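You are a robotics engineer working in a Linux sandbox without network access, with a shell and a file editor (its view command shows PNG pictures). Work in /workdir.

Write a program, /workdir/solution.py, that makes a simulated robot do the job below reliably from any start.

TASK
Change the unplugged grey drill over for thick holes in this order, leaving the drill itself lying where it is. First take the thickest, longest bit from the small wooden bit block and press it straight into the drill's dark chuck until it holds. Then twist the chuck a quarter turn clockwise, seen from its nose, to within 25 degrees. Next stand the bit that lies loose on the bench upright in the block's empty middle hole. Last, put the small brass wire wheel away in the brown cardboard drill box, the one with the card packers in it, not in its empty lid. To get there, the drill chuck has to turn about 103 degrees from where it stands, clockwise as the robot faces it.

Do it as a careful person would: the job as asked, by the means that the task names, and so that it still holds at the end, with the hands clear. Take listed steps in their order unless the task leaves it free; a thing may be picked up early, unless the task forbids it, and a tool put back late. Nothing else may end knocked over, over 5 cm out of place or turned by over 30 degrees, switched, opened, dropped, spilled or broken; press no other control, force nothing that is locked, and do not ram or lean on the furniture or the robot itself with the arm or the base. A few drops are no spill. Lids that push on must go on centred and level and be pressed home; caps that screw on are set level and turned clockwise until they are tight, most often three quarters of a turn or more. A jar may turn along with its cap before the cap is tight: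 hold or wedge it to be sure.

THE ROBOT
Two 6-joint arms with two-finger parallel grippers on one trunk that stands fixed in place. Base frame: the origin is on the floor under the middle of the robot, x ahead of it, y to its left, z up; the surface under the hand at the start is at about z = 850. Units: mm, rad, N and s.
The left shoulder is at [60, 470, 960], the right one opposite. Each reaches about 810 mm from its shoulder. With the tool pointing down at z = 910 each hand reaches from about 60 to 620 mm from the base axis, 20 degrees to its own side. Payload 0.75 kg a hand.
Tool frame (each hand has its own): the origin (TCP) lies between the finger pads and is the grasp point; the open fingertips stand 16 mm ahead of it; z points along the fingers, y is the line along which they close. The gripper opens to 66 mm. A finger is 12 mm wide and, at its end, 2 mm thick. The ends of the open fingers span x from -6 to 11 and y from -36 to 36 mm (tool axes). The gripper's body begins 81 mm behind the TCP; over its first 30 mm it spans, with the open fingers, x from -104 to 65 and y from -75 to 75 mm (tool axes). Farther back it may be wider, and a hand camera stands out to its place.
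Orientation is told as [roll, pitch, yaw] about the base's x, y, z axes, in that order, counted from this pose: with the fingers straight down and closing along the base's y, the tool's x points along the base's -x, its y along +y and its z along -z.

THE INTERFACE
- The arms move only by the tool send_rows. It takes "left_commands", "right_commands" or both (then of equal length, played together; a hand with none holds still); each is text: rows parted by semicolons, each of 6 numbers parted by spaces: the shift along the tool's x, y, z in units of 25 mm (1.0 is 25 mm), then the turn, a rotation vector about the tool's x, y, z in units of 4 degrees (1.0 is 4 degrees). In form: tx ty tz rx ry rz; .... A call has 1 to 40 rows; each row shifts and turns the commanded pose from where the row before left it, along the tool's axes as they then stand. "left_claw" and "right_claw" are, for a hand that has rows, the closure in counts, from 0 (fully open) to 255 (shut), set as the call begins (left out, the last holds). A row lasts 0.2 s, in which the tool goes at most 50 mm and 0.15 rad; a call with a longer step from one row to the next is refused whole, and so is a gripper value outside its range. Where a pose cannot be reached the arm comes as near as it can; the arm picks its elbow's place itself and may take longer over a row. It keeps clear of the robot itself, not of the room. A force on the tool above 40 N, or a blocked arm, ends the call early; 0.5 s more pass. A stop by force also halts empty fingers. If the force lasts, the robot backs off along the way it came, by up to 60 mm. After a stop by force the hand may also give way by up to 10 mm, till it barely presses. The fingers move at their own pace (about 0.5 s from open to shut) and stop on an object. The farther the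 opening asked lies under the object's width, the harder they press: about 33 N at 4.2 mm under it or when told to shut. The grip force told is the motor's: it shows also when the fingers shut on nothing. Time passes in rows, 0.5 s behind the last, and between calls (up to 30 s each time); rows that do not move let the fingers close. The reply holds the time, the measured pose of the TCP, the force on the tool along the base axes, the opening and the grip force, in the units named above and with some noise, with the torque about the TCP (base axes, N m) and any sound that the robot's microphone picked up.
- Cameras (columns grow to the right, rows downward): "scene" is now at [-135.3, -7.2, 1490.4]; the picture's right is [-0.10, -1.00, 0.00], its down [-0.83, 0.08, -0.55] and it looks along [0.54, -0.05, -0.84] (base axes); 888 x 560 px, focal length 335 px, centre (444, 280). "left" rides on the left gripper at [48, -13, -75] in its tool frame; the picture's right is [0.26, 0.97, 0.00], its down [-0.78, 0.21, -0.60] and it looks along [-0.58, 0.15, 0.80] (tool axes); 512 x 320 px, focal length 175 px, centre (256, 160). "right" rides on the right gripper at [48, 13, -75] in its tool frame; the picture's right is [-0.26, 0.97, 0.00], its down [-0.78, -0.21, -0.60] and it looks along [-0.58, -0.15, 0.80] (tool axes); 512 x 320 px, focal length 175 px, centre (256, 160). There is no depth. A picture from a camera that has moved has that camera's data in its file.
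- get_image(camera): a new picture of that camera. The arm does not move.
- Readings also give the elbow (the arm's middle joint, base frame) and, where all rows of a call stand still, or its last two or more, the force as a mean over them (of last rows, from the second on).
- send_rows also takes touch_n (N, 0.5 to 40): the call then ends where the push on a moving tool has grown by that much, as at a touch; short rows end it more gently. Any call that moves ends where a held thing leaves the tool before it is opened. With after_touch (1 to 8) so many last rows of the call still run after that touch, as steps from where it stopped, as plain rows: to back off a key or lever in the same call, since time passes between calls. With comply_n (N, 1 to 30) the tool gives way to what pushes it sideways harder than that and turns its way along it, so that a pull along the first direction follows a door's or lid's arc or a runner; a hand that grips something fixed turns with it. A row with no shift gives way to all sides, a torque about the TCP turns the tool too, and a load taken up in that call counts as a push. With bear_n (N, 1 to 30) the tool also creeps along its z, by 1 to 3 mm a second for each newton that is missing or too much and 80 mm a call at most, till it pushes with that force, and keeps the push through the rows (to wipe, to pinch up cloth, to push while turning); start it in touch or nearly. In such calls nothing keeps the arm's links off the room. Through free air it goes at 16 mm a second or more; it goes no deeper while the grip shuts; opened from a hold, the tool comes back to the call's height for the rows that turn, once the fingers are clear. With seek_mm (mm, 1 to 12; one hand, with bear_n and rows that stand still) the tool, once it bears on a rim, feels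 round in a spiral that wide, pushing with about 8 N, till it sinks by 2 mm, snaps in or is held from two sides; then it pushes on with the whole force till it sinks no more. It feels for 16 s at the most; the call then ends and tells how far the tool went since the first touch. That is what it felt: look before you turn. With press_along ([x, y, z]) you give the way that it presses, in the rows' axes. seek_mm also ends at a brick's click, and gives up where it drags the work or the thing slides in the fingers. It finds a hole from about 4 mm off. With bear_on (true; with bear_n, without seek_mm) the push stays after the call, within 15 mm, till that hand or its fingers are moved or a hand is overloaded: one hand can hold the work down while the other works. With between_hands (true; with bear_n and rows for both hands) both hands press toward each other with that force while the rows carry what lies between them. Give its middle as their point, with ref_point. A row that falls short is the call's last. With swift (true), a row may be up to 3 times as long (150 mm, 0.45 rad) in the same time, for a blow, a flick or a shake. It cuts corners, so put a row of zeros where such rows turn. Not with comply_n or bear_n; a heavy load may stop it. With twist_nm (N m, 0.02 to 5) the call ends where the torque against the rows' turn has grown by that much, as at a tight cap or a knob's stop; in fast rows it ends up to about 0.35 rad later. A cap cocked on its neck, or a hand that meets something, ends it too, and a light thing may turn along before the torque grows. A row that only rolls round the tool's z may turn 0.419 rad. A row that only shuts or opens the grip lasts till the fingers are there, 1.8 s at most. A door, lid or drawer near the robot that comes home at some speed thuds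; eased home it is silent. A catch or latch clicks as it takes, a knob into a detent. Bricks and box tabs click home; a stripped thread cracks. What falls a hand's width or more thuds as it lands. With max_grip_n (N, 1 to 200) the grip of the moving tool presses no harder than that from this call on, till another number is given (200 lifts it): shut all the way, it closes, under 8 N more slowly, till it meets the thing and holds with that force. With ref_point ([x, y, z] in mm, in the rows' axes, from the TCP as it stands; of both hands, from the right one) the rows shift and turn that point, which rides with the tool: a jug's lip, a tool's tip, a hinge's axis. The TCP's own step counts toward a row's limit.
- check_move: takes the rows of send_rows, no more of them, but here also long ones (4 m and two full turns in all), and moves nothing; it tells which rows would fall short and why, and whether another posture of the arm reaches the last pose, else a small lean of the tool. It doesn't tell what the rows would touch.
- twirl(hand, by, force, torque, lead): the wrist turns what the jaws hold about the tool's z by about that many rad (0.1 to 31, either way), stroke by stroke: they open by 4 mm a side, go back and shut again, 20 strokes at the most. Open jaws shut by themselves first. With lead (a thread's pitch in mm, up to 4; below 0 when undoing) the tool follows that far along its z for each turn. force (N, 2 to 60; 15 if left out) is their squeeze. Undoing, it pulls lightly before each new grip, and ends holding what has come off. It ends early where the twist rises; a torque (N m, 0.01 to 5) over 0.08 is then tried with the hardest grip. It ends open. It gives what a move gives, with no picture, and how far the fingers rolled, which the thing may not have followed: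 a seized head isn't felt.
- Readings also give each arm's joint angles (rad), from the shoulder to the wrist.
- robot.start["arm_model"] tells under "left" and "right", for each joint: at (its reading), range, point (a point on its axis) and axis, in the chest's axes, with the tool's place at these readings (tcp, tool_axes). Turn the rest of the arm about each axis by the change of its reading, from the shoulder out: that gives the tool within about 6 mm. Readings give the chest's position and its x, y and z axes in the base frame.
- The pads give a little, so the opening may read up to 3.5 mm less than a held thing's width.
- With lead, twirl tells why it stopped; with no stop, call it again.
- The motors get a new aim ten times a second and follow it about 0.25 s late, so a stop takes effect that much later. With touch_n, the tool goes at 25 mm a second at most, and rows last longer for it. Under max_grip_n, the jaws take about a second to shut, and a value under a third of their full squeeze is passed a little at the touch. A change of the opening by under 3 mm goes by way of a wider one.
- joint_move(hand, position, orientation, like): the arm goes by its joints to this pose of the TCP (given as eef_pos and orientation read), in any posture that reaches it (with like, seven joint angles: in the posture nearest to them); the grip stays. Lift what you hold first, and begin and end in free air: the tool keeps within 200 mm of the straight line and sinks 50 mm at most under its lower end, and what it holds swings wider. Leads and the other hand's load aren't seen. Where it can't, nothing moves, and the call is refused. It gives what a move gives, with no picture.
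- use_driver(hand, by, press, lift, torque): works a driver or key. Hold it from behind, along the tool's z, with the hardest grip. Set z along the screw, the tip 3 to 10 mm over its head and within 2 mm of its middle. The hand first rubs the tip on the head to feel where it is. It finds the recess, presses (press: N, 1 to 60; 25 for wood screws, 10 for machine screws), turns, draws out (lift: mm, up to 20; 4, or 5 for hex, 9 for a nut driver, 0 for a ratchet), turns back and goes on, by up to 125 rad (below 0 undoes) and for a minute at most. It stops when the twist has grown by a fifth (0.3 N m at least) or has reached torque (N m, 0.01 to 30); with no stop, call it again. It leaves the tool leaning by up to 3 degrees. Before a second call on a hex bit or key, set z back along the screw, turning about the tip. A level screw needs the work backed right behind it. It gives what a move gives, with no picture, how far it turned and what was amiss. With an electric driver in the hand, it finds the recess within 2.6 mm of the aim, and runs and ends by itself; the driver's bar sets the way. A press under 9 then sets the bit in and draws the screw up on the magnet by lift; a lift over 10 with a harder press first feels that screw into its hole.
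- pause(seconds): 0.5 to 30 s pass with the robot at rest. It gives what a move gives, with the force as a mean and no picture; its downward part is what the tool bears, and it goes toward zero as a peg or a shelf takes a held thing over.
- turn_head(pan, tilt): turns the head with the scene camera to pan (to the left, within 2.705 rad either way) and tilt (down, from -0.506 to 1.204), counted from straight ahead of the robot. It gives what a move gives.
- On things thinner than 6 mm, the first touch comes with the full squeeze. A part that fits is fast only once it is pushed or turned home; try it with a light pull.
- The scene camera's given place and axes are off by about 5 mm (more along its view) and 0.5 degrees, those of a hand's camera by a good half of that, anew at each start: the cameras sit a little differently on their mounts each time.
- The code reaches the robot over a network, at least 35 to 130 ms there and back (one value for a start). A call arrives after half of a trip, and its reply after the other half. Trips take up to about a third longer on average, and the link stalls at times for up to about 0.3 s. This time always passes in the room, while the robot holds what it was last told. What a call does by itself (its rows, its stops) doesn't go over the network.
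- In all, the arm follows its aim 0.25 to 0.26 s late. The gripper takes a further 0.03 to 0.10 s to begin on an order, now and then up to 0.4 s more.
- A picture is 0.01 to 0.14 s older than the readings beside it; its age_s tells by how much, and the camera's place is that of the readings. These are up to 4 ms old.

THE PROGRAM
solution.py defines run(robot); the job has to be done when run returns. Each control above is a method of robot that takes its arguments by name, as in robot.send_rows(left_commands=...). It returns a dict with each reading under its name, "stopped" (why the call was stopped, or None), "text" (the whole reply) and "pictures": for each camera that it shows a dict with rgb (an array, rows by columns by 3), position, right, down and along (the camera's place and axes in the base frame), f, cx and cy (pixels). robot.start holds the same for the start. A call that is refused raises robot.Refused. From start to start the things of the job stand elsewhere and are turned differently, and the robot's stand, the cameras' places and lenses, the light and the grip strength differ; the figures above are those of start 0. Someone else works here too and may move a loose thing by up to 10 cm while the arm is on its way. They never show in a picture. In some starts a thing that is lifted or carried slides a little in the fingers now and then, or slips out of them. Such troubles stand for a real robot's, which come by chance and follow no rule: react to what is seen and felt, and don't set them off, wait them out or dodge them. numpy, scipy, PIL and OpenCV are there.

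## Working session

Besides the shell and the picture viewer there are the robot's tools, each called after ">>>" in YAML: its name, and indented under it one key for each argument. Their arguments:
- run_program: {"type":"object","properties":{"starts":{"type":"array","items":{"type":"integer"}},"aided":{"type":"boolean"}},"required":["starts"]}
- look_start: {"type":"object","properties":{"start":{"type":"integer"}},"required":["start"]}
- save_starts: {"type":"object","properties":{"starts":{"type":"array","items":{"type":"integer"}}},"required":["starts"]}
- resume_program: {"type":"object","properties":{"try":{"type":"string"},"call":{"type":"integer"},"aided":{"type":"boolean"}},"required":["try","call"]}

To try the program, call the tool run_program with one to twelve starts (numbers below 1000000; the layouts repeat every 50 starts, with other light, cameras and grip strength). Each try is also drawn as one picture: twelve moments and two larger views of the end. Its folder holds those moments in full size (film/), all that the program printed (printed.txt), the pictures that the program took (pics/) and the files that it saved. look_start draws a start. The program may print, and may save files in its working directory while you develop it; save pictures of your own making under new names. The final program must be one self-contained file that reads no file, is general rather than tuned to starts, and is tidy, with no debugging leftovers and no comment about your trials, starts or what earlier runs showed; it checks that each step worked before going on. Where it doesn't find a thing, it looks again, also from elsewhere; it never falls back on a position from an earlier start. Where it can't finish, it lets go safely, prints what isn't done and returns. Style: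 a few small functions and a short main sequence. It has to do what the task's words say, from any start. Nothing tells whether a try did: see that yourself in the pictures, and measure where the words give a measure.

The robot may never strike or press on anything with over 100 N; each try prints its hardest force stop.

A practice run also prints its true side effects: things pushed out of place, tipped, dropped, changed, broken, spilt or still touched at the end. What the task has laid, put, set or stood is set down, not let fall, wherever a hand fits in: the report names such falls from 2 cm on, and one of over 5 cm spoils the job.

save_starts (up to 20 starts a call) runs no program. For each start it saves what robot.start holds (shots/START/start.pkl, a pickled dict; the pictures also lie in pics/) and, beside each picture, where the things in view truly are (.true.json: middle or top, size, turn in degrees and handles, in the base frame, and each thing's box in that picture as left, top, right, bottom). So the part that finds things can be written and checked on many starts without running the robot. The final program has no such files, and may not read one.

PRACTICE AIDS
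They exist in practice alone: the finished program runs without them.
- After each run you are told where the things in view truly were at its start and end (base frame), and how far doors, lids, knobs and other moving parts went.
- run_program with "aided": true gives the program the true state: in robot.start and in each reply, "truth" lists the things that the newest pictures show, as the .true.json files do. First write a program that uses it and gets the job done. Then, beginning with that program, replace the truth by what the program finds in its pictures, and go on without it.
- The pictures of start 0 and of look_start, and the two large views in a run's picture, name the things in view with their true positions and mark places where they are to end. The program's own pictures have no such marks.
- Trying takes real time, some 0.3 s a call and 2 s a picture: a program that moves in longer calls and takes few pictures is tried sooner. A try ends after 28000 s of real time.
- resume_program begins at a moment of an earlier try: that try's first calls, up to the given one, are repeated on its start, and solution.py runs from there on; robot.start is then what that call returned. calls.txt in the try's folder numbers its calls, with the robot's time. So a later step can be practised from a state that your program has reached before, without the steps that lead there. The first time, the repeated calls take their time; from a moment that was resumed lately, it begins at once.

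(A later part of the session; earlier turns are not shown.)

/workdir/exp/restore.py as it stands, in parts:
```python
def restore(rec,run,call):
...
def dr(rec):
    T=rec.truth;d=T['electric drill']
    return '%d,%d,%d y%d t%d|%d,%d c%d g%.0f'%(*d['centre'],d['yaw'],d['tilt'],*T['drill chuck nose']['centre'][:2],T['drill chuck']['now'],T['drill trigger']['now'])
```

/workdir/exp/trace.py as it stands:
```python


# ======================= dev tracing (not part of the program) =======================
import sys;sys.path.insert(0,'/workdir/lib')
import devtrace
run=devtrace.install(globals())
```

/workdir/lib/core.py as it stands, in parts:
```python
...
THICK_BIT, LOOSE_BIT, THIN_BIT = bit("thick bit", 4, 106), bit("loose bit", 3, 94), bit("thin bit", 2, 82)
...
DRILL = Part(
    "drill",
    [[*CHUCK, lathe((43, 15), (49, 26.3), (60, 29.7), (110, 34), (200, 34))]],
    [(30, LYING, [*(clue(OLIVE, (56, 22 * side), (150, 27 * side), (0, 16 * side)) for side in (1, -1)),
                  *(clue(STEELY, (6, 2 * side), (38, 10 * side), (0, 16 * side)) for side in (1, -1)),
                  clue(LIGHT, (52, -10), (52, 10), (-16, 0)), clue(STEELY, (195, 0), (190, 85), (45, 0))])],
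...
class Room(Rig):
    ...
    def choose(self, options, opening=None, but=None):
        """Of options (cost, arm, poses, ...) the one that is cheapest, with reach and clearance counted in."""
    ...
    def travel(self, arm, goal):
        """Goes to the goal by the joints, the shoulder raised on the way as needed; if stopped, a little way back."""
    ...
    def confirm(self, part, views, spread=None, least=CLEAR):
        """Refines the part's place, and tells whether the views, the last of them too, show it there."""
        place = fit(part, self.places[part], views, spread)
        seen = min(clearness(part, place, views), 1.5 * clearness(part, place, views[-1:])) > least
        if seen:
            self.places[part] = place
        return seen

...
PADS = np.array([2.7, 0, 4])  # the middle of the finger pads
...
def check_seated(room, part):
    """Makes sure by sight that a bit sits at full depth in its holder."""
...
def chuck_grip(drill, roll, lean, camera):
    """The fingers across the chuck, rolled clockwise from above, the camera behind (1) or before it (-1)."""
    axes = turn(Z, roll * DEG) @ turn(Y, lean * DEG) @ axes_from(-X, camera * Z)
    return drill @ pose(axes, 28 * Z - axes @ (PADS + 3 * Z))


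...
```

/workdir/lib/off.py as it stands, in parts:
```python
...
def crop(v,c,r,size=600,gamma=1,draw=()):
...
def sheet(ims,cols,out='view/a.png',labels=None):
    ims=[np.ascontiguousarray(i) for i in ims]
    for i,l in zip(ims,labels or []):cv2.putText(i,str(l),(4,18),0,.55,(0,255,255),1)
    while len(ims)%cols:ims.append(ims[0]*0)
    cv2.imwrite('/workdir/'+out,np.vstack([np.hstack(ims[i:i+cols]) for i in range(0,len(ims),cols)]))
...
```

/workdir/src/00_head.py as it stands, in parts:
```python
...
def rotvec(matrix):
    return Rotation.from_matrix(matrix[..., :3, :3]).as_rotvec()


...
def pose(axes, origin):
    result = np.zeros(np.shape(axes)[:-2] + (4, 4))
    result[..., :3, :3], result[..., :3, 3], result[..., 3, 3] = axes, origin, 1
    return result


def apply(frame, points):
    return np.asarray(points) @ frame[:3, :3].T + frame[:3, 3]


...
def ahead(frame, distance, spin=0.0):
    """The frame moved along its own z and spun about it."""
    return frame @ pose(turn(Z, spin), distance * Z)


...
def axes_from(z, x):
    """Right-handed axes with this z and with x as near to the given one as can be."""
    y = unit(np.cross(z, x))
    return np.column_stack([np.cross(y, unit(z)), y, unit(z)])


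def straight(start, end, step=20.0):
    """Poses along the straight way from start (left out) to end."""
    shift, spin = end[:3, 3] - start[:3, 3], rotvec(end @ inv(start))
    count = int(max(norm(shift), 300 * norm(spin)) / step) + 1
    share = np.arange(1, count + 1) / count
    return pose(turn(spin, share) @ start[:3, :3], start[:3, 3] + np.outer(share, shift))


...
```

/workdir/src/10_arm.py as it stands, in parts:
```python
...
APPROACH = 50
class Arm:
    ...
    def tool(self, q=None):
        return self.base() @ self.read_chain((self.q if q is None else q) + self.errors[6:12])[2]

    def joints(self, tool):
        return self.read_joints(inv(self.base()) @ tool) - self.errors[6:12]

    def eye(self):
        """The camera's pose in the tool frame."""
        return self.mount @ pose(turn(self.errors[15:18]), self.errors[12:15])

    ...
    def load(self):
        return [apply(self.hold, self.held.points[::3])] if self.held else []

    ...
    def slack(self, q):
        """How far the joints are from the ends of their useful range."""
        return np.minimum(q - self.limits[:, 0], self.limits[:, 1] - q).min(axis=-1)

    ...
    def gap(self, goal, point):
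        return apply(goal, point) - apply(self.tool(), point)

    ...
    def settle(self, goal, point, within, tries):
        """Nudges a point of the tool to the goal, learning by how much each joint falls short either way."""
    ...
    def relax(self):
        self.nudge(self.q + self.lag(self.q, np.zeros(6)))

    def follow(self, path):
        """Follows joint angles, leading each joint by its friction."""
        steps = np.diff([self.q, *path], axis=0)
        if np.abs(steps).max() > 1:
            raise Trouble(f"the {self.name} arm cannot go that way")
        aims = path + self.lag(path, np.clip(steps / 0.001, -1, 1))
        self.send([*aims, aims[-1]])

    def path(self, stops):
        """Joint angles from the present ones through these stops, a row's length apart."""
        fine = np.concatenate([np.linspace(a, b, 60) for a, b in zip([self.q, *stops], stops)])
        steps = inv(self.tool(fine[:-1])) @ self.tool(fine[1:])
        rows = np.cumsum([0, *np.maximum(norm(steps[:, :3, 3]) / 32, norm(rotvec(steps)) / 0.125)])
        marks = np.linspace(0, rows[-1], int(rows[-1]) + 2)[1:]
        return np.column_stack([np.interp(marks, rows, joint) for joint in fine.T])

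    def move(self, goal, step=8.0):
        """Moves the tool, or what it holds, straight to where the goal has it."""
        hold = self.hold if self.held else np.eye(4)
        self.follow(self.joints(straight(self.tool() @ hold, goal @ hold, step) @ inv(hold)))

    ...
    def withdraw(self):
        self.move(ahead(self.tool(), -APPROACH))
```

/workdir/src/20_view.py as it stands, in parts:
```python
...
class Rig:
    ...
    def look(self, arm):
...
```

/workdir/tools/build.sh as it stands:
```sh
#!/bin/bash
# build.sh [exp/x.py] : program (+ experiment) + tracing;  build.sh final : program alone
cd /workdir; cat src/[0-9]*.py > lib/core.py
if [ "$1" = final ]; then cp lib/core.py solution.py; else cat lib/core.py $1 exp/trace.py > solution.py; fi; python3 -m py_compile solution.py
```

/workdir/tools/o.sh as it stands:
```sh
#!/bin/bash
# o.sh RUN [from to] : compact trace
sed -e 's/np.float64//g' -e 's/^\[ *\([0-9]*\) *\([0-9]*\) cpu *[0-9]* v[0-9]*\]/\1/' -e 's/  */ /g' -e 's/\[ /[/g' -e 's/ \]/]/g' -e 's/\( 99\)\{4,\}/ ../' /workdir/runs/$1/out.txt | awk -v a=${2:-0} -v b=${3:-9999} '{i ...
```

>>> resume_program:
  try: "032_start107"
  call: 199
  aided: true

```text
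start 107: the program ran to its end; ended at 282 s after 164 calls; force stops 0; side effects: none; picture: runs/035_start107/film.png
truly, at the start (base frame, mm): drill chuck nose middle [355.0, 34.0, 874.0], turned 92.0 degrees; drill chuck middle [374.0, 27.0, 877.0], turned to 12.8 degrees (shut 0.0, open 360.0); medium drill bit middle [316.0, -180.0, 853.0], turned -90.0 degrees; bit block slot top [480.0, -162.0, 857.0], turned 66.0 degrees; wire wheel middle [446.0, 237.0, 874.0], turned 164.0 degrees; cardboard drill box top [619.0, 310.0, 853.0], turned -85.0 degrees; thin drill bit middle [463.0, -200.0, 899.0], turned 66.0 degrees; thick drill bit middle [497.0, -124.0, 911.0], turned 66.0 degrees; drill trigger middle [518.0, 22.0, 896.0], slid to -0.0 (shut 0.0, open 7.0); electric drill middle [485.0, 21.0, 892.0], turned -21.0 degrees; drill bit block middle [480.0, -162.0, 865.0], turned 66.0 degrees; grey drill cord middle [547.0, 20.0, 911.0]; drill plug middle [567.0, -114.0, 872.0], turned -102.0 degrees; cardboard drill box middle [619.0, 310.0, 887.0], turned -85.0 degrees
truly, at the end (base frame, mm): drill chuck nose middle [360.0, 41.0, 876.0], turned 81.0 degrees; drill chuck middle [378.0, 32.0, 878.0], turned to 12.5 degrees (shut 0.0, open 360.0); medium drill bit middle [316.0, -180.0, 853.0], turned -90.0 degrees; bit block slot top [480.0, -162.0, 857.0], turned 66.0 degrees; wire wheel middle [446.0, 237.0, 874.0], turned 164.0 degrees; cardboard drill box top [619.0, 310.0, 853.0], turned -85.0 degrees; thick drill bit middle [319.0, 65.0, 872.0], turned 61.0 degrees; electric drill middle [488.0, 11.0, 891.0], turned -29.0 degrees; drill trigger middle [521.0, 7.0, 895.0], slid to -0.0 (shut 0.0, open 7.0); grey drill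 cord middle [547.0, 8.0, 911.0]; drill bit block middle [480.0, -162.0, 865.0], turned 66.0 degrees; drill plug middle [571.0, -114.0, 871.0], turned -91.0 degrees; thin drill bit middle [463.0, -200.0, 899.0], turned 66.0 degrees; cardboard drill box middle [619.0, 310.0, 887.0], turned -85.0 degrees; small card packer middle [713.0, 223.0, 867.0], turned -85.0 degrees; cardboard box lid middle [598.0, 565.0, 926.0], turned -85.0 degrees
truly, parts that move: drill chuck turns from 0 (shut) to 360 (open) degrees: 12.8 at the start, 12.4 to 14.4 on the way, 12.5 at the end; drill trigger slides from 0 (shut) to 7 (open) mm: -0 at the start, -0 to -0 on the way, -0 at the end
```

```bash
cd /workdir; cat runs/035_start107/out.txt
```

```text
['stopped', 'text', 'every row is in reach', 'truth', 'pictures']
W open w45.5 265.4
    0 487,25,891 y-21 t8|357,36 c14 g-0 n874 p6 cord 548,25,910 plug 570,-113,872 y-101 t12
W grip 8 w34.3 267.4
    0 487,10,891 y-29 t10|360,40 c13 g-0 n876 p4 cord 547,7,911 plug 571,-114,871 y-91 t30
    3 487,10,891 y-29 t10|360,40 c13 g-0 n876 p4 cord 547,8,911 plug 571,-114,871 y-91 t30
    4 487,10,891 y-29 t10|360,40 c13 g-0 n876 p4 cord 547,7,911 plug 571,-114,871 y-91 t30
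    5 487,10,892 y-29 t10|360,40 c13 g-0 n876 p4 cord 547,7,911 plug 571,-114,871 y-91 t30
    6 487,10,891 y-29 t10|360,40 c13 g-0 n876 p4 cord 547,7,911 plug 571,-114,871 y-91 t30
    7 487,10,892 y-29 t10|360,40 c13 g-0 n876 p4 cord 547,7,912 plug 571,-114,871 y-91 t30
    8 487,10,891 y-29 t10|360,40 c13 g-0 n876 p4 cord 547,7,911 plug 571,-114,871 y-91 t30
    10 487,10,891 y-29 t10|360,40 c12 g-0 n876 p4 cord 547,7,911 plug 571,-114,871 y-91 t30
    11 487,10,891 y-29 t10|360,40 c13 g-0 n876 p4 cord 547,7,911 plug 571,-114,871 y-91 t30
    12 487,10,891 y-29 t10|360,40 c12 g-0 n876 p4 cord 547,7,911 plug 571,-114,871 y-91 t30
    13 487,10,891 y-29 t10|360,40 c13 g-0 n876 p4 cord 547,7,911 plug 571,-114,871 y-91 t30
    14 487,10,891 y-29 t10|360,40 c12 g-0 n876 p4 cord 547,7,911 plug 571,-114,871 y-91 t30
    17 487,10,892 y-29 t10|360,40 c13 g-0 n876 p4 cord 547,7,911 plug 571,-114,871 y-91 t30
W open w46.5 270.1
    0 487,10,892 y-29 t10|360,40 c13 g-0 n876 p4 cord 547,7,911 plug 571,-114,871 y-91 t30
W grip 8 w34.8 272.8
    0 487,11,891 y-29 t9|360,41 c12 g-0 n876 p5 cord 547,8,911 plug 571,-114,871 y-91 t30
W open w46.0 275.4
    0 487,11,891 y-29 t9|360,41 c12 g-0 n876 p5 cord 547,8,911 plug 571,-114,871 y-91 t30
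W grip 8 w34.5 278.1
    0 488,11,891 y-29 t9|361,42 c12 g-0 n876 p5 cord 547,8,911 plug 571,-114,871 y-91 t30
    4 488,11,891 y-29 t9|361,41 c12 g-0 n876 p5 cord 547,8,911 plug 571,-114,871 y-91 t30
    6 488,11,891 y-29 t9|360,41 c12 g-0 n876 p5 cord 547,8,911 plug 571,-114,871 y-91 t30
    23 488,11,891 y-29 t9|360,42 c12 g-0 n876 p5 cord 547,8,911 plug 571,-114,871 y-91 t30
W open w45.6 280.8
    0 488,11,891 y-29 t9|360,41 c12 g-0 n876 p5 cord 547,8,911 plug 571,-114,871 y-91 t30
[ 164   281 cpu   3 v51] END real 49 s rss 420
```

```bash
cd /workdir && cat > exp/e15.py <<'E'
def main(rec):
    room=restore(rec,'032_start107',199);arm=room.right
    def st():
        T=rec.truth
        return dr(rec)+' n%d p%d ch %d,%d hand %s'%(T['drill chuck nose']['centre'][2],T['drill chuck nose']['tilt']-90,*T['drill chuck']['centre'][:2],apply(arm.tool(),PADS).round(1))
    grip=(5,18,1)
    for i,off in enumerate((3,3,-3,-3,-3,0,0,3,3,0,0)):
        if i:
            arm.withdraw();print('ok',room.confirm(DRILL,[room.look(arm)],(0.3,3,3,0.06,0.01,0)))
        g=chuck_grip(room.places[DRILL]@pose(np.eye(3),off*Y),*grip)
        if i:arm.move(ahead(g,-30))
        arm.move(ahead(g,-3));arm.settle(g,PADS,.7,5)
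        print('W',off,'   ',st());arm.grip(0,8);print('W  w%.1f'%arm.width,st());arm.grip(50);print('W   open',st())
LIMIT=900
E
tools/build.sh "exp/restore.py exp/e15.py"
```

```text
(no output)
```

>>> resume_program:
  try: "032_start107"
  call: 199
  aided: true

```text
start 107: the program ran to its end; ended at 411 s after 119 calls; force stops 0; side effects: none; picture: runs/036_start107/film.png
truly, at the start (base frame, mm): drill chuck nose middle [355.0, 34.0, 874.0], turned 92.0 degrees; drill chuck middle [374.0, 27.0, 877.0], turned to 12.8 degrees (shut 0.0, open 360.0); medium drill bit middle [316.0, -180.0, 853.0], turned -90.0 degrees; bit block slot top [480.0, -162.0, 857.0], turned 66.0 degrees; wire wheel middle [446.0, 237.0, 874.0], turned 164.0 degrees; cardboard drill box top [619.0, 310.0, 853.0], turned -85.0 degrees; thin drill bit middle [463.0, -200.0, 899.0], turned 66.0 degrees; thick drill bit middle [497.0, -124.0, 911.0], turned 66.0 degrees; drill trigger middle [518.0, 22.0, 896.0], slid to -0.0 (shut 0.0, open 7.0); electric drill middle [485.0, 21.0, 892.0], turned -21.0 degrees; drill bit block middle [480.0, -162.0, 865.0], turned 66.0 degrees; grey drill cord middle [547.0, 20.0, 911.0]; drill plug middle [567.0, -114.0, 872.0], turned -102.0 degrees; cardboard drill box middle [619.0, 310.0, 887.0], turned -85.0 degrees
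truly, at the end (base frame, mm): drill chuck nose middle [361.0, 52.0, 875.0], turned 75.0 degrees; drill chuck middle [379.0, 43.0, 877.0], turned to 20.7 degrees (shut 0.0, open 360.0); medium drill bit middle [316.0, -180.0, 853.0], turned -90.0 degrees; bit block slot top [480.0, -162.0, 857.0], turned 66.0 degrees; wire wheel middle [446.0, 237.0, 874.0], turned 164.0 degrees; cardboard drill box top [619.0, 310.0, 853.0], turned -85.0 degrees; thick drill bit middle [319.0, 73.0, 871.0], turned 63.0 degrees; electric drill middle [489.0, 27.0, 890.0], turned -27.0 degrees; drill trigger middle [523.0, 25.0, 894.0], slid to -0.0 (shut 0.0, open 7.0); grey drill cord middle [548.0, 25.0, 910.0]; drill bit block middle [480.0, -162.0, 865.0], turned 66.0 degrees; drill plug middle [571.0, -113.0, 872.0], turned -99.0 degrees; thin drill bit middle [463.0, -200.0, 899.0], turned 66.0 degrees; cardboard drill box middle [619.0, 310.0, 887.0], turned -85.0 degrees; small card packer middle [713.0, 223.0, 867.0], turned -85.0 degrees; cardboard box lid middle [598.0, 565.0, 926.0], turned -85.0 degrees
truly, parts that move: drill chuck turns from 0 (shut) to 360 (open) degrees: 12.8 at the start, 12.8 to 21.7 on the way, 20.7 at the end; drill trigger slides from 0 (shut) to 7 (open) mm: -0 at the start, -0 to -0 on the way, -0 at the end
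```

```bash
cd /workdir; grep -E "^W|Error|heard" runs/036_start107/out.txt
```

```text
W 3     487,25,891 y-21 t8|357,36 c14 g-0 n874 p6 ch 376,29 hand [370.2  28.5 880.3]
W  w32.8 487,25,891 y-21 t8|357,37 c14 g-0 n874 p6 ch 376,29 hand [370.4  28.9 881.4]
W   open 487,25,891 y-21 t8|357,37 c14 g-0 n874 p6 ch 376,29 hand [370.5  28.7 881.2]
W 3     487,25,891 y-21 t8|357,37 c14 g-0 n874 p6 ch 376,29 hand [369.6  26.9 879.3]
W  w32.9 487,24,891 y-21 t8|357,36 c14 g-0 n875 p6 ch 376,29 hand [371.1  28.1 881.4]
W   open 487,24,891 y-21 t8|357,36 c14 g-0 n875 p6 ch 376,29 hand [371.2  28.1 881.7]
W -3     487,24,891 y-21 t8|357,36 c14 g-0 n875 p6 ch 376,29 hand [371.6  31.5 879.1]
W  w32.6 487,26,891 y-21 t8|357,39 c13 g-0 n874 p6 ch 376,31 hand [371.2  31.4 878.5]
W   open 487,26,891 y-21 t8|357,39 c13 g-0 n874 p6 ch 376,31 hand [371.5  32.2 879.4]
W -3     487,26,891 y-21 t8|357,39 c13 g-0 n874 p6 ch 376,31 hand [373.   35.  878.4]
W  w32.7 488,27,890 y-23 t8|358,43 c15 g-0 n874 p6 ch 377,36 hand [372.5  34.9 880.5]
W   open 488,27,890 y-23 t8|358,44 c16 g-0 n874 p6 ch 377,36 hand [373.2  35.7 881.8]
W -3     488,27,890 y-23 t8|358,44 c16 g-0 n874 p6 ch 377,36 hand [373.3  39.1 877.9]
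W  w32.8 489,26,892 y-25 t10|360,49 c17 g-0 n876 p5 ch 378,40 hand [373.   39.5 879.5]
W   open 489,27,891 y-25 t9|360,49 c17 g-0 n875 p5 ch 378,41 hand [373.   39.9 880.1]
W 0     489,27,891 y-25 t9|360,49 c17 g-0 n875 p5 ch 378,41 hand [372.5  40.3 874.5]
W  w29.6 488,26,891 y-25 t9|359,48 c21 g-0 n876 p5 ch 378,39 hand [372.4  40.  869.1]
W   open 488,26,891 y-25 t9|359,48 c21 g-0 n876 p5 ch 378,39 hand [372.3  39.4 869.5]
W 0     488,26,891 y-25 t9|359,48 c21 g-0 n876 p5 ch 378,39 hand [372.5  39.9 878.8]
W  w33.0 489,27,891 y-26 t9|361,51 c19 g-0 n876 p5 ch 379,42 hand [373.6  41.4 881. ]
W   open 489,27,891 y-26 t9|361,51 c19 g-0 n876 p5 ch 379,42 hand [373.6  41.4 881. ]
W 3     489,27,891 y-26 t9|361,51 c19 g-0 n876 p5 ch 379,42 hand [372.4  39.5 878.9]
W  w32.9 489,27,891 y-26 t9|360,50 c19 g-0 n875 p5 ch 379,41 hand [374.2  40.7 880.5]
W   open 489,27,891 y-26 t9|360,50 c19 g-0 n876 p5 ch 379,41 hand [374.1  40.3 879.7]
W 3     489,27,891 y-26 t9|360,50 c19 g-0 n876 p5 ch 379,41 hand [373.3  39.7 879.1]
W  w33.0 489,26,891 y-26 t9|360,50 c20 g-0 n876 p5 ch 379,41 hand [372.8  40.7 880.5]
W   open 489,26,891 y-26 t9|360,50 c20 g-0 n876 p5 ch 378,41 hand [373.   40.6 880.8]
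W 0     489,26,891 y-26 t9|360,50 c20 g-0 n876 p5 ch 378,41 hand [373.2  40.9 879.3]
W  w32.7 489,26,891 y-26 t9|360,50 c20 g-0 n876 p5 ch 378,41 hand [373.8  40.5 877.8]
W   open 489,26,891 y-26 t9|360,50 c20 g-0 n876 p5 ch 378,41 hand [373.8  40.2 877.5]
W 0     489,26,891 y-26 t9|360,50 c20 g-0 n876 p5 ch 378,41 hand [373.8  41.1 878.5]
W  w32.7 489,26,891 y-27 t9|361,51 c20 g-0 n876 p4 ch 379,42 hand [373.8  41.  880.8]
W   open 489,27,890 y-27 t8|361,52 c20 g-0 n875 p5 ch 379,43 hand [374.1  41.3 881.4]
```

```bash
cd /workdir && tools/o.sh 032_start122 80 270 | grep -vE "fit#|choose" | cut -c1-125 | sed -e 's/press right/P/' -e 's/electric//' -e 's/drill//g' | head -110
```

```text
91 SIGHT [1.4 1.7 -21.8]  [355 -16 874] 92.0 96  [485 -29 892] -21.0 9 trig -0.0
94 settle right 2 [0. -0.4 -0.2]  [456 -192 865] -17.0 0
95 P [0. -0. 0.] at [345.4 -9.7 873.5] gap [0.2 -1. -0.6] F [-0.2, 4.8, 1.1] thick [303 6 876] 62.0 84
96 P [1. -0. 0.] at [346.2 -11.6 873.3] gap [-0.7 0.9 1.1] F [1.8, 12.9, -6.9] thick [304 4 875] 66.0 88
97 P [1. -0. 0.] at [345.9 -12.9 873.5] gap [-0.9 1.3 2.4] F [4.4, 16.8, -7.6] thick [303 3 876] 66.0 88
98 P [1. -0. 0.] at [346.3 -11.6 874.7] gap [-0.6 1.9 1.2] F [-1.4, -5.0, -8.7] thick [304 4 877] 64.0 87
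99 P [1. -0. 0.] at [346. -10.2 875.8] gap [-0.5 -0.5 -0.9] F [-1.4, -12.0, -4.4] thick [303 6 878] 63.0 83
103 SIGHT [1.5 -0.4 -1.3]  [359 -15 874] 96.0 96  [489 -21 892] -18.0 9 trig -0.0
108 SIGHT [-0.2 -1.6 -9.4]  [359 -15 874] 96.0 96  [489 -21 892] -18.0 9 trig -0.0
111 settle right 2 [0.2 -0. 0.4]  [456 -192 865] -17.0 0
112 P [0. -0. 0.] at [347.4 -11.2 872.4] gap [1.5 -0.3 0.2] F [-1.4, -9.1, -1.3] thick [305 2 876] 66.0 83
113 P [1. -0. 0.] at [348.7 -11.7 873.] gap [0. 0.3 1.1] F [-1.4, 4.3, -8.8] thick [306 2 876] 66.0 83
 [call 114 heard: click]
114 P [1. -0. 0.] at [349.5 -14.6 873.8] gap [-1.3 2.3 1.8] F [5.0, 21.8, -6.1] thick [307 -1 877] 66.0 84
115 P [1. -0. 0.] at [349.5 -11.7 874.8] gap [-0.6 1.3 0.8] F [-3.1, -10.1, -0.4] thick [307 1 878] 67.0 83
116 P [1. -0. 0.] at [349.7 -11.4 875.3] gap [-1. -0. -0.7] F [2.6, 10.1, 0.8] thick [307 1 879] 67.0 83
120 SIGHT [-1.2 9.1 -4.8]  [368 -9 874] 101.0 96  [498 2 891] -11.0 8 trig 1.1
125 SIGHT [-2. 7.9 -12.7]  [368 -9 874] 101.0 96  [498 2 891] -11.0 8 trig 1.1
131 settle right 5 [0.2 -0.1 0.1]  [456 -192 865] -17.0 0
132 P [0. -0. 0.] at [358.2 -2.3 873.4] gap [0.1 -1.5 -0.9] F [-1.7, 2.2, 1.4] thick [313 5 876] 75.0 85
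133 P [1. -0. 0.] at [358.7 -4.1 873.2] gap [-0.5 0.3 0.8] F [3.6, 15.3, -6.6] thick [314 3 876] 76.0 87
134 P [1. -0. 0.] at [358.2 -4.9 873.5] gap [-0.4 0.2 2.] F [5.1, 20.1, -8.6] thick [313 3 876] 77.0 87
135 P [1. -0. 0.] at [358.2 -4.3 873.8] gap [0. 1.5 1.7] F [-0.6, 0.5, -7.6] thick [313 3 876] 76.0 87
136 P [1. -0. 0.] at [358.2 -3.6 874.2] gap [-0.1 -0.2 0.3] F [2.3, 10.4, -5.8] thick [313 4 877] 75.0 86
 [call 137 heard: click]
 [call 139 heard: click]
140 SIGHT [1.2 -0.9 1.5]  [369 -6 875] 101.0 96  [498 14 890] -7.0 8 trig -0.0
145 SIGHT [-1.9 -4.1 -6.7]  [369 -6 875] 103.0 96  [497 21 890] -4.0 8 trig 0.6
150 settle right 4 [-0.2 0.2 0.4]  [456 -192 865] -17.0 0
151 P [0. -0. 0.] at [356.9 -1.3 873.2] gap [2. -0.8 0.5] F [-3.1, -7.8, -3.3] thick [311 -1 877] 82.0 83
152 P [1. -0. 0.] at [358.5 -2.3 873.7] gap [0.2 0.2 1.5] F [0.8, 3.4, -9.5] thick [313 -2 877] 82.0 87
153 P [1. -0. 0.] at [358.9 -3.2 874.3] gap [-0.3 0.1 2.5] F [5.1, 21.0, -8.5] thick [313 -2 878] 83.0 85
154 P [1. -0. 0.] at [359. -3.7 876.5] gap [-0.4 2.6 0.1] F [-1.7, -8.2, -7.4] thick [313 -3 880] 79.0 83
155 P [1. -0. 0.] at [358.7 -2. 875.8] gap [-0. -0.1 -0.1] F [-3.3, -16.5, 4.6] thick [313 -1 880] 81.0 83
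159 SIGHT [0.2 -0.3 1.8]  [370 -6 875] 106.0 96  [495 34 889] 2.0 6 trig -0.0
164 SIGHT [-0.7 -2.9 -6.1]  [370 -5 875] 108.0 96  [494 34 891] 2.0 8 trig -0.0
168 settle right 3 [0. 0.1 0.1]  [456 -192 865] -17.0 0
169 P [0. 0. 0.] at [355.7 -1.3 872.4] gap [3.8 -0.5 1.1] F [-7.3, -14.4, 5.0] thick [310 -7 875] 88.0 86
170 P [1. 0. 0.] at [355.7 -0.9 872.4] gap [3.6 -0.8 2.6] F [-4.5, 4.1, -8.7] thick [310 -6 875] 88.0 86
171 P [1. 0. 0.] at [355.7 -1.3 872.5] gap [3.5 -1.4 4.] F [-1.8, 6.4, -10.7] thick [310 -7 876] 88.0 85
172 P [1. 0. 0.] at [355.9 -1.6 873.2] gap [3.3 0.9 3.2] F [-4.2, -5.4, -8.6] thick [310 -7 876] 88.0 85
173 P [1. 0. 0.] at [355.9 -1.2 874.] gap [3.4 -0.4 1.5] F [-6.8, -3.0, -6.5] thick [310 -7 877] 87.0 84
177 SIGHT [-1.5 -0.9 -1.1]  [370 -5 875] 108.0 96  [495 34 891] 2.0 8 trig -0.0
182 SIGHT [-2.9 -0.7 -8.9]  [370 -5 875] 108.0 96  [494 34 891] 2.0 8 trig -0.0
188 settle right 5 [-0.1 0.2 0.4]  [456 -192 865] -17.0 0
189 P [0. 0. 0.] at [356.7 -2.2 873.1] gap [2.8 0.3 0.6] F [-7.3, -15.9, 5.8] thick [310 -6 874] 89.0 88
190 P [1. 0. 0.] at [356.6 -1.7 872.7] gap [2.6 -0.2 2.5] F [-4.5, -8.1, -5.1] thick [310 -6 874] 89.0 88
191 P [1. 0. 0.] at [356.6 -1.9 872.9] gap [2.6 -0.9 3.8] F [-1.7, 9.9, -9.7] thick [310 -6 874] 89.0 88
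192 P [1. 0. 0.] at [356.7 -1.8 873.1] gap [2.4 1. 3.5] F [-3.3, 0.2, -9.6] thick [310 -6 874] 89.0 88
193 P [1. 0. 0.] at [356.7 -1.7 873.2] gap [2.5 -0.2 2.5] F [-3.2, -3.8, -9.1] thick [310 -6 875] 89.0 88
197 SIGHT [-0.1 0.2 2.5]  [370 -5 875] 109.0 96  [494 34 891] 2.0 8 trig -0.0
198 P [1. 0. 0.] at [360.9 -2.7 877.3] gap [-0. 0.5 -1.9] F [-0.2, 7.6, 1.6] thick [314 -7 877] 90.0 87
202 SIGHT [0.1 -0.2 3.8]  [370 -5 875] 109.0 96  [494 34 891] 2.0 8 trig -0.0
 [refused joint_move: it found no way there; nothing moved]
203 P [1. 0. 0.] at [361.4 -1.8 876.2] gap [1.4 -0.6 -0.8] F [-1.1, 2.0, 3.6] thick [315 -8 876] 92.0 88
207 SIGHT [-0.2 -0.3 4.6]  [370 -5 875] 109.0 96  [494 34 891] 2.0 8 trig -0.0
 [refused joint_move: it found no way there; nothing moved]
208 P [1. 0. 0.] at [361.6 -2.1 875.3] gap [2. -0.2 0.4] F [-0.1, 1.5, 4.2] thick [315 -8 875] 92.0 89
212 SIGHT [-0.1 -0.2 4.8]  [370 -5 875] 109.0 96  [494 34 891] 2.0 8 trig -0.0
 [refused joint_move: it found no way there; nothing moved]
213 P [2. 0. 0.] at [362. -2.3 875.4] gap [1.8 0.2 0.3] F [-2.1, -6.4, 1.8] thick [315 -8 875] 93.0 89
217 SIGHT [0.6 -0.2 5.3]  [370 -5 875] 109.0 96  [494 34 891] 2.0 8 trig -0.0
 [refused joint_move: it found no way there; nothing moved]
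218 P [3. 0. 0.] at [364.3 -3.6 870.9] gap [0.1 1.1 4.5] F [-0.3, 12.1, -1.4] thick [318 -10 871] 97.0 94
222 SIGHT [-1.9 0.8 7.4]  [370 -6 875] 109.0 96  [494 34 891] 2.0 8 trig -0.0
 [refused joint_move: it found no way there; nothing moved]
223 P [4. 0. 0.] at [365.3 -3.6 873.3] gap [1. 0.9 2.4] F [-4.5, -4.9, 1.6] thick [319 -10 870] 99.0 95
227 SIGHT [-1.4 0.2 8.9]  [370 -6 875] 109.0 96  [494 34 891] 2.0 8 trig -0.0
 [refused joint_move: it found no way there; nothing moved]
228 P [4. 0. 0.] at [366.2 -3.8 870.8] gap [1.4 1.2 5.3] F [-4.3, -3.8, -2.0] thick [319 -10 868] 100.0 98
232 SIGHT [-1.5 0.1 9.2]  [370 -6 875] 109.0 96  [494 34 891] 2.0 8 trig -0.0
 [refused joint_move: it found no way there; nothing moved]
233 P [5. 0. 0.] at [369.8 -7.4 868.3] gap [-1.5 4.5 7.8] F [-6.0, -1.8, -1.6] thick [322 -14 864] 99.0 101
237 SIGHT [-1.5 -0.7 9.9]  [374 -13 874] 103.0 96  [499 26 891] 2.0 8 trig -0.0
 [refused joint_move: it found no way there; nothing moved]
238 P [6. 0. 1.] at [371.7 -8.6 872.3] gap [1.4 -1. 3.2] F [-6.6, 6.8, 0.2] thick [324 -13 864] 98.0 102
242 SIGHT [-1.7 -0.3 10.4]  [374 -13 874] 103.0 96  [499 26 891] 2.0 8 trig -0.0
 [refused joint_move: it found no way there; nothing moved]
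243 P [7. 0. 1.] at [372.4 -9.4 872.8] gap [1.5 0.1 2.7] F [-9.0, -3.4, 0.5] thick [324 -14 864] 98.0 102
247 SIGHT [-2.4 -0.6 11.]  [374 -13 874] 103.0 96  [499 26 891] 2.0 8 trig -0.0
 [call 248 heard: snap]
248 P [8. 0. 1.] at [378.7 -9.6 882.6] gap [-4.3 -0.3 -7.2] F [-5.9, 1.5, 4.5] thick [331 -13 870] 96.0 96
252 SIGHT [2. -0.3 13.4]  [379 -12 875] 104.0 96  [503 27 891] 2.0 8 trig -0.0
255 let go right  [399 -11 877] 21.2  [503 27 890] 1.0 8 twisted 0.0
261 DONE chuck_thick_bit thick [331 -13 870] 96.0 96  [399 -11 877] 21.2 medium [316 -230 853] -90.0 90  [456 -192 
```

```bash
cd /workdir && cat > exp/e16.py <<'E'
def footprint(drill):
    return pose(axes_from(Z, drill[:3, 2]), apply(drill, 135 * Z) * (1, 1, 0))
def main(rec):
    import pickle
    run,call=('032_start107',244) if rec.start['time']<350 else ('032_start122',301)
    room=restore(rec,run,call);room.seated.add(THICK_BIT);arm=room.right
    home=[f for f in pickle.load(open(f'/workdir/runs/{run}/log.pkl','rb'))['extra']['fits'] if f['part']=='drill'][0]['result']
    def st(n):print('W',n,apply(arm.tool(),PADS).round(0),'hy %.0f'%np.degrees(np.arctan2(*arm.tool()[1::-1,1])),'w%.1f'%arm.width,rec.last[arm.name+'_force'],rec.last[arm.name+'_ft_torque'],dr(rec),rec.truth['drill chuck nose']['centre'][2])
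    drill=room.places[DRILL];back=footprint(home)@inv(footprint(drill))
    options=[]
    for grip in product(range(-20,30,5),(5,18,30,42),(1,-1)):
        g=ahead(chuck_grip(ahead(drill,40),*grip),5)
        options.append((abs(grip[0])/10+grip[1]/30,arm,[ahead(g,-APPROACH),g],grip))
    _,(above,g),grip=room.choose(options,66)
    print(arm.slack(arm.joints(back@g)))
    arm.grip(66);room.travel(arm,above)
    print(room.confirm(DRILL,[room.look(arm)],(0.3,3,3,0.03,0.003,0)))
    drill=room.places[DRILL];g=ahead(chuck_grip(ahead(drill,40),*grip),5)
    arm.move(ahead(g,-25));arm.settle(ahead(g,-22),PADS,1,4);st('above')
    arm.move(g,4);st('round');arm.grip(0);st('grip')
    hold=inv(footprint(drill))@arm.tool()
    way=straight(footprint(drill),footprint(home),5)@hold
    for part in np.array_split(way,4):
        arm.follow(arm.joints(part));st('go');print(arm.gap(part[-1],PADS),np.degrees(rotvec(part[-1]@inv(arm.tool()))))
    arm.relax();st('relax')
    arm.grip(66);st('open');arm.withdraw();st('off')
    room.places[DRILL]=home
    check_seated(room,THICK_BIT)
LIMIT=900
E
tools/build.sh "exp/restore.py exp/e16.py"
```

```text
(no output)
```

>>> resume_program:
  try: "032_start107"
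  call: 244
  aided: true

```text
start 107: the program ran to its end; ended at 370 s after 22 calls; force stops 0; side effects: none; picture: runs/037_start107/film.png
truly, at the start (base frame, mm): drill chuck nose middle [355.0, 34.0, 874.0], turned 92.0 degrees; drill chuck middle [374.0, 27.0, 877.0], turned to 12.8 degrees (shut 0.0, open 360.0); medium drill bit middle [316.0, -180.0, 853.0], turned -90.0 degrees; bit block slot top [480.0, -162.0, 857.0], turned 66.0 degrees; wire wheel middle [446.0, 237.0, 874.0], turned 164.0 degrees; cardboard drill box top [619.0, 310.0, 853.0], turned -85.0 degrees; thin drill bit middle [463.0, -200.0, 899.0], turned 66.0 degrees; thick drill bit middle [497.0, -124.0, 911.0], turned 66.0 degrees; drill trigger middle [518.0, 22.0, 896.0], slid to -0.0 (shut 0.0, open 7.0); electric drill middle [485.0, 21.0, 892.0], turned -21.0 degrees; drill bit block middle [480.0, -162.0, 865.0], turned 66.0 degrees; grey drill cord middle [547.0, 20.0, 911.0]; drill plug middle [567.0, -114.0, 872.0], turned -102.0 degrees; cardboard drill box middle [619.0, 310.0, 887.0], turned -85.0 degrees
truly, at the end (base frame, mm): drill chuck nose middle [347.0, 34.0, 876.0], turned -103.0 degrees; drill chuck middle [367.0, 30.0, 877.0], turned to -109.3 degrees (shut 0.0, open 360.0); medium drill bit middle [316.0, -180.0, 853.0], turned -90.0 degrees; bit block slot top [480.0, -162.0, 857.0], turned 66.0 degrees; wire wheel middle [446.0, 237.0, 874.0], turned 164.0 degrees; cardboard drill box top [619.0, 310.0, 853.0], turned -85.0 degrees; thick drill bit middle [301.0, 45.0, 872.0], turned -116.0 degrees; electric drill middle [478.0, 40.0, 883.0], turned -13.0 degrees; grey drill cord middle [533.0, 51.0, 899.0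]; drill bit block middle [480.0, -162.0, 865.0], turned 66.0 degrees; thin drill bit middle [463.0, -200.0, 899.0], turned 66.0 degrees; drill plug middle [600.0, -105.0, 871.0], turned -82.0 degrees; cardboard box lid middle [598.0, 565.0, 926.0], turned -85.0 degrees; cardboard drill box middle [619.0, 310.0, 887.0], turned -85.0 degrees; timber batten middle [300.0, 820.0, 870.0], turned -88.0 degrees; small card packer middle [713.0, 223.0, 867.0], turned -85.0 degrees
truly, parts that move: drill chuck turns from 0 (shut) to 360 (open) degrees: 12.8 at the start, -109.3 to 12.8 on the way, -109.3 at the end; drill trigger slides from 0 (shut) to 7 (open) mm: -0 at the start, -0 to -0 on the way, -0 at the end; multimeter dial turns from 0 (shut) to 180 (open) degrees: 0 at the start, 0 to 0 on the way, 0 at the end
```

```bash
cd /workdir; tools/o.sh 037_start107
```

```text
1 choose main right clear [2 2 18 17 89 39 23 99] q [1.09 1.09 0.6 -0.42 1.16 -2.01] [5 18 1]
0.22051839270562607
5 fit#0 drill [354.5 30.5 873.9] d [-0.1 0.5 -0.2] c 0.69 [0.69] err [-4.6 0.2 -0.4]
True
7 settle right 1 [-0.2 0.9 -0.2] 
W above [414. 35. 900.] hy -84 w65.5 [-6.2, -11.0, -0.9] [-0.42, 0.07, -0.22] 488,79,883 y6 t8|366,31 c-109 g-0 875.0
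W round [422. 36. 876.] hy -84 w65.5 [-13.1, -23.6, 0.0] [-0.38, 0.15, -0.17] 488,79,883 y6 t8|366,31 c-109 g-0 874.0
9 grip right 61.2
W grip [423. 37. 876.] hy -84 w61.2 [-17.0, -29.8, 0.1] [0.22, -0.29, 0.05] 488,79,883 y6 t8|366,31 c-109 g-0 874.0
W go [414. 36. 876.] hy -90 w61.2 [-4.7, -10.8, -0.4] [0.64, 0.04, 0.79] 483,72,883 y1 t8|357,35 c-109 g-0 875.0
[2.78 -5.43 0.23] [0.03 0.08 -2.29]
W go [408. 32. 876.] hy -95 w60.8 [-9.3, -19.8, 0.7] [0.73, -0.06, 1.06] 480,63,883 y-3 t7|352,35 c-109 g-0 875.0
[4.68 -7.42 0.41] [0.25 0.33 -3.48]
W go [404. 27. 875.] hy -101 w60.7 [-7.9, -17.3, 0.3] [0.66, -0.09, 1.2] 479,52,883 y-8 t7|349,35 c-109 g-0 876.0
[5.74 -8.68 0.67] [0.47 0.23 -3.64]
W go [401. 21. 875.] hy -108 w60.7 [-10.4, -19.6, 0.3] [0.56, -0.1, 1.25] 479,39,883 y-14 t6|347,35 c-109 g-0 876.0
[6.12 -8.87 0.71] [0.24 -0.12 -4.03]
W relax [401. 21. 875.] hy -107 w60.9 [-2.2, -8.7, -1.5] [-0.04, 0.08, 0.08] 478,40,883 y-13 t6|347,34 c-109 g-0 876.0
W open [401. 21. 875.] hy -108 w66.3 [4.3, 8.0, 0.2] [-0.32, 0.13, -0.15] 478,40,883 y-13 t7|347,34 c-109 g-0 876.0
16 let go right drill [367 30 877] -109.3 electric [478 40 883] -13.0 7 twisted 0.0
W off [382. 25. 919.] hy -107 w66.3 [0.3, -0.6, -7.9] [0.4, -0.25, 0.17] 478,40,883 y-13 t7|347,34 c-109 g-0 876.0
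22 fit#1 drill [336.9 36. 875.1] d [0.9 3.7 -5.9] c 0.58 [0.47 0.63] err [-3.4 0.3 -0.1]
22 fit#2 thick bit [347.9 33.3 876.3] d [-0.1 -0.1 -1.6] c 0.49 [0.55 0.37] err [-4.4 0.6 -1.1]
22 END real 44 s rss 498
```

```bash
cd /workdir && cat > /tmp/a.py <<'E'
import sys;sys.path.insert(0,'/workdir/lib')
from off import *
ims=[];L=[]
for run in ('032_start107','032_start122','032_start135','032_start148'):
    R,D=load(run)
    F=[f for f in D['extra']['fits'] if f['part']=='drill' and len(f['ids'])==1][:3]
    G=[f for f in D['extra']['fits'] if f['part']=='chuck'][:1]
    E=[f for f in D['extra']['fits'] if f['part']=='drill'][-1:]
    for f in G+F+E:
        v=R.views[f['ids'][-1]];v.pose=f['poses'][-1]
        ims.append(crop(v,apply(f['result'],20*Z),34,280,.5));L.append('%s c%.0f'%(run[-3:],f['truth']['drill chuck']['now']))
sheet(ims,5,labels=L)
E
python3 /tmp/a.py
```

```text
(no output)
```

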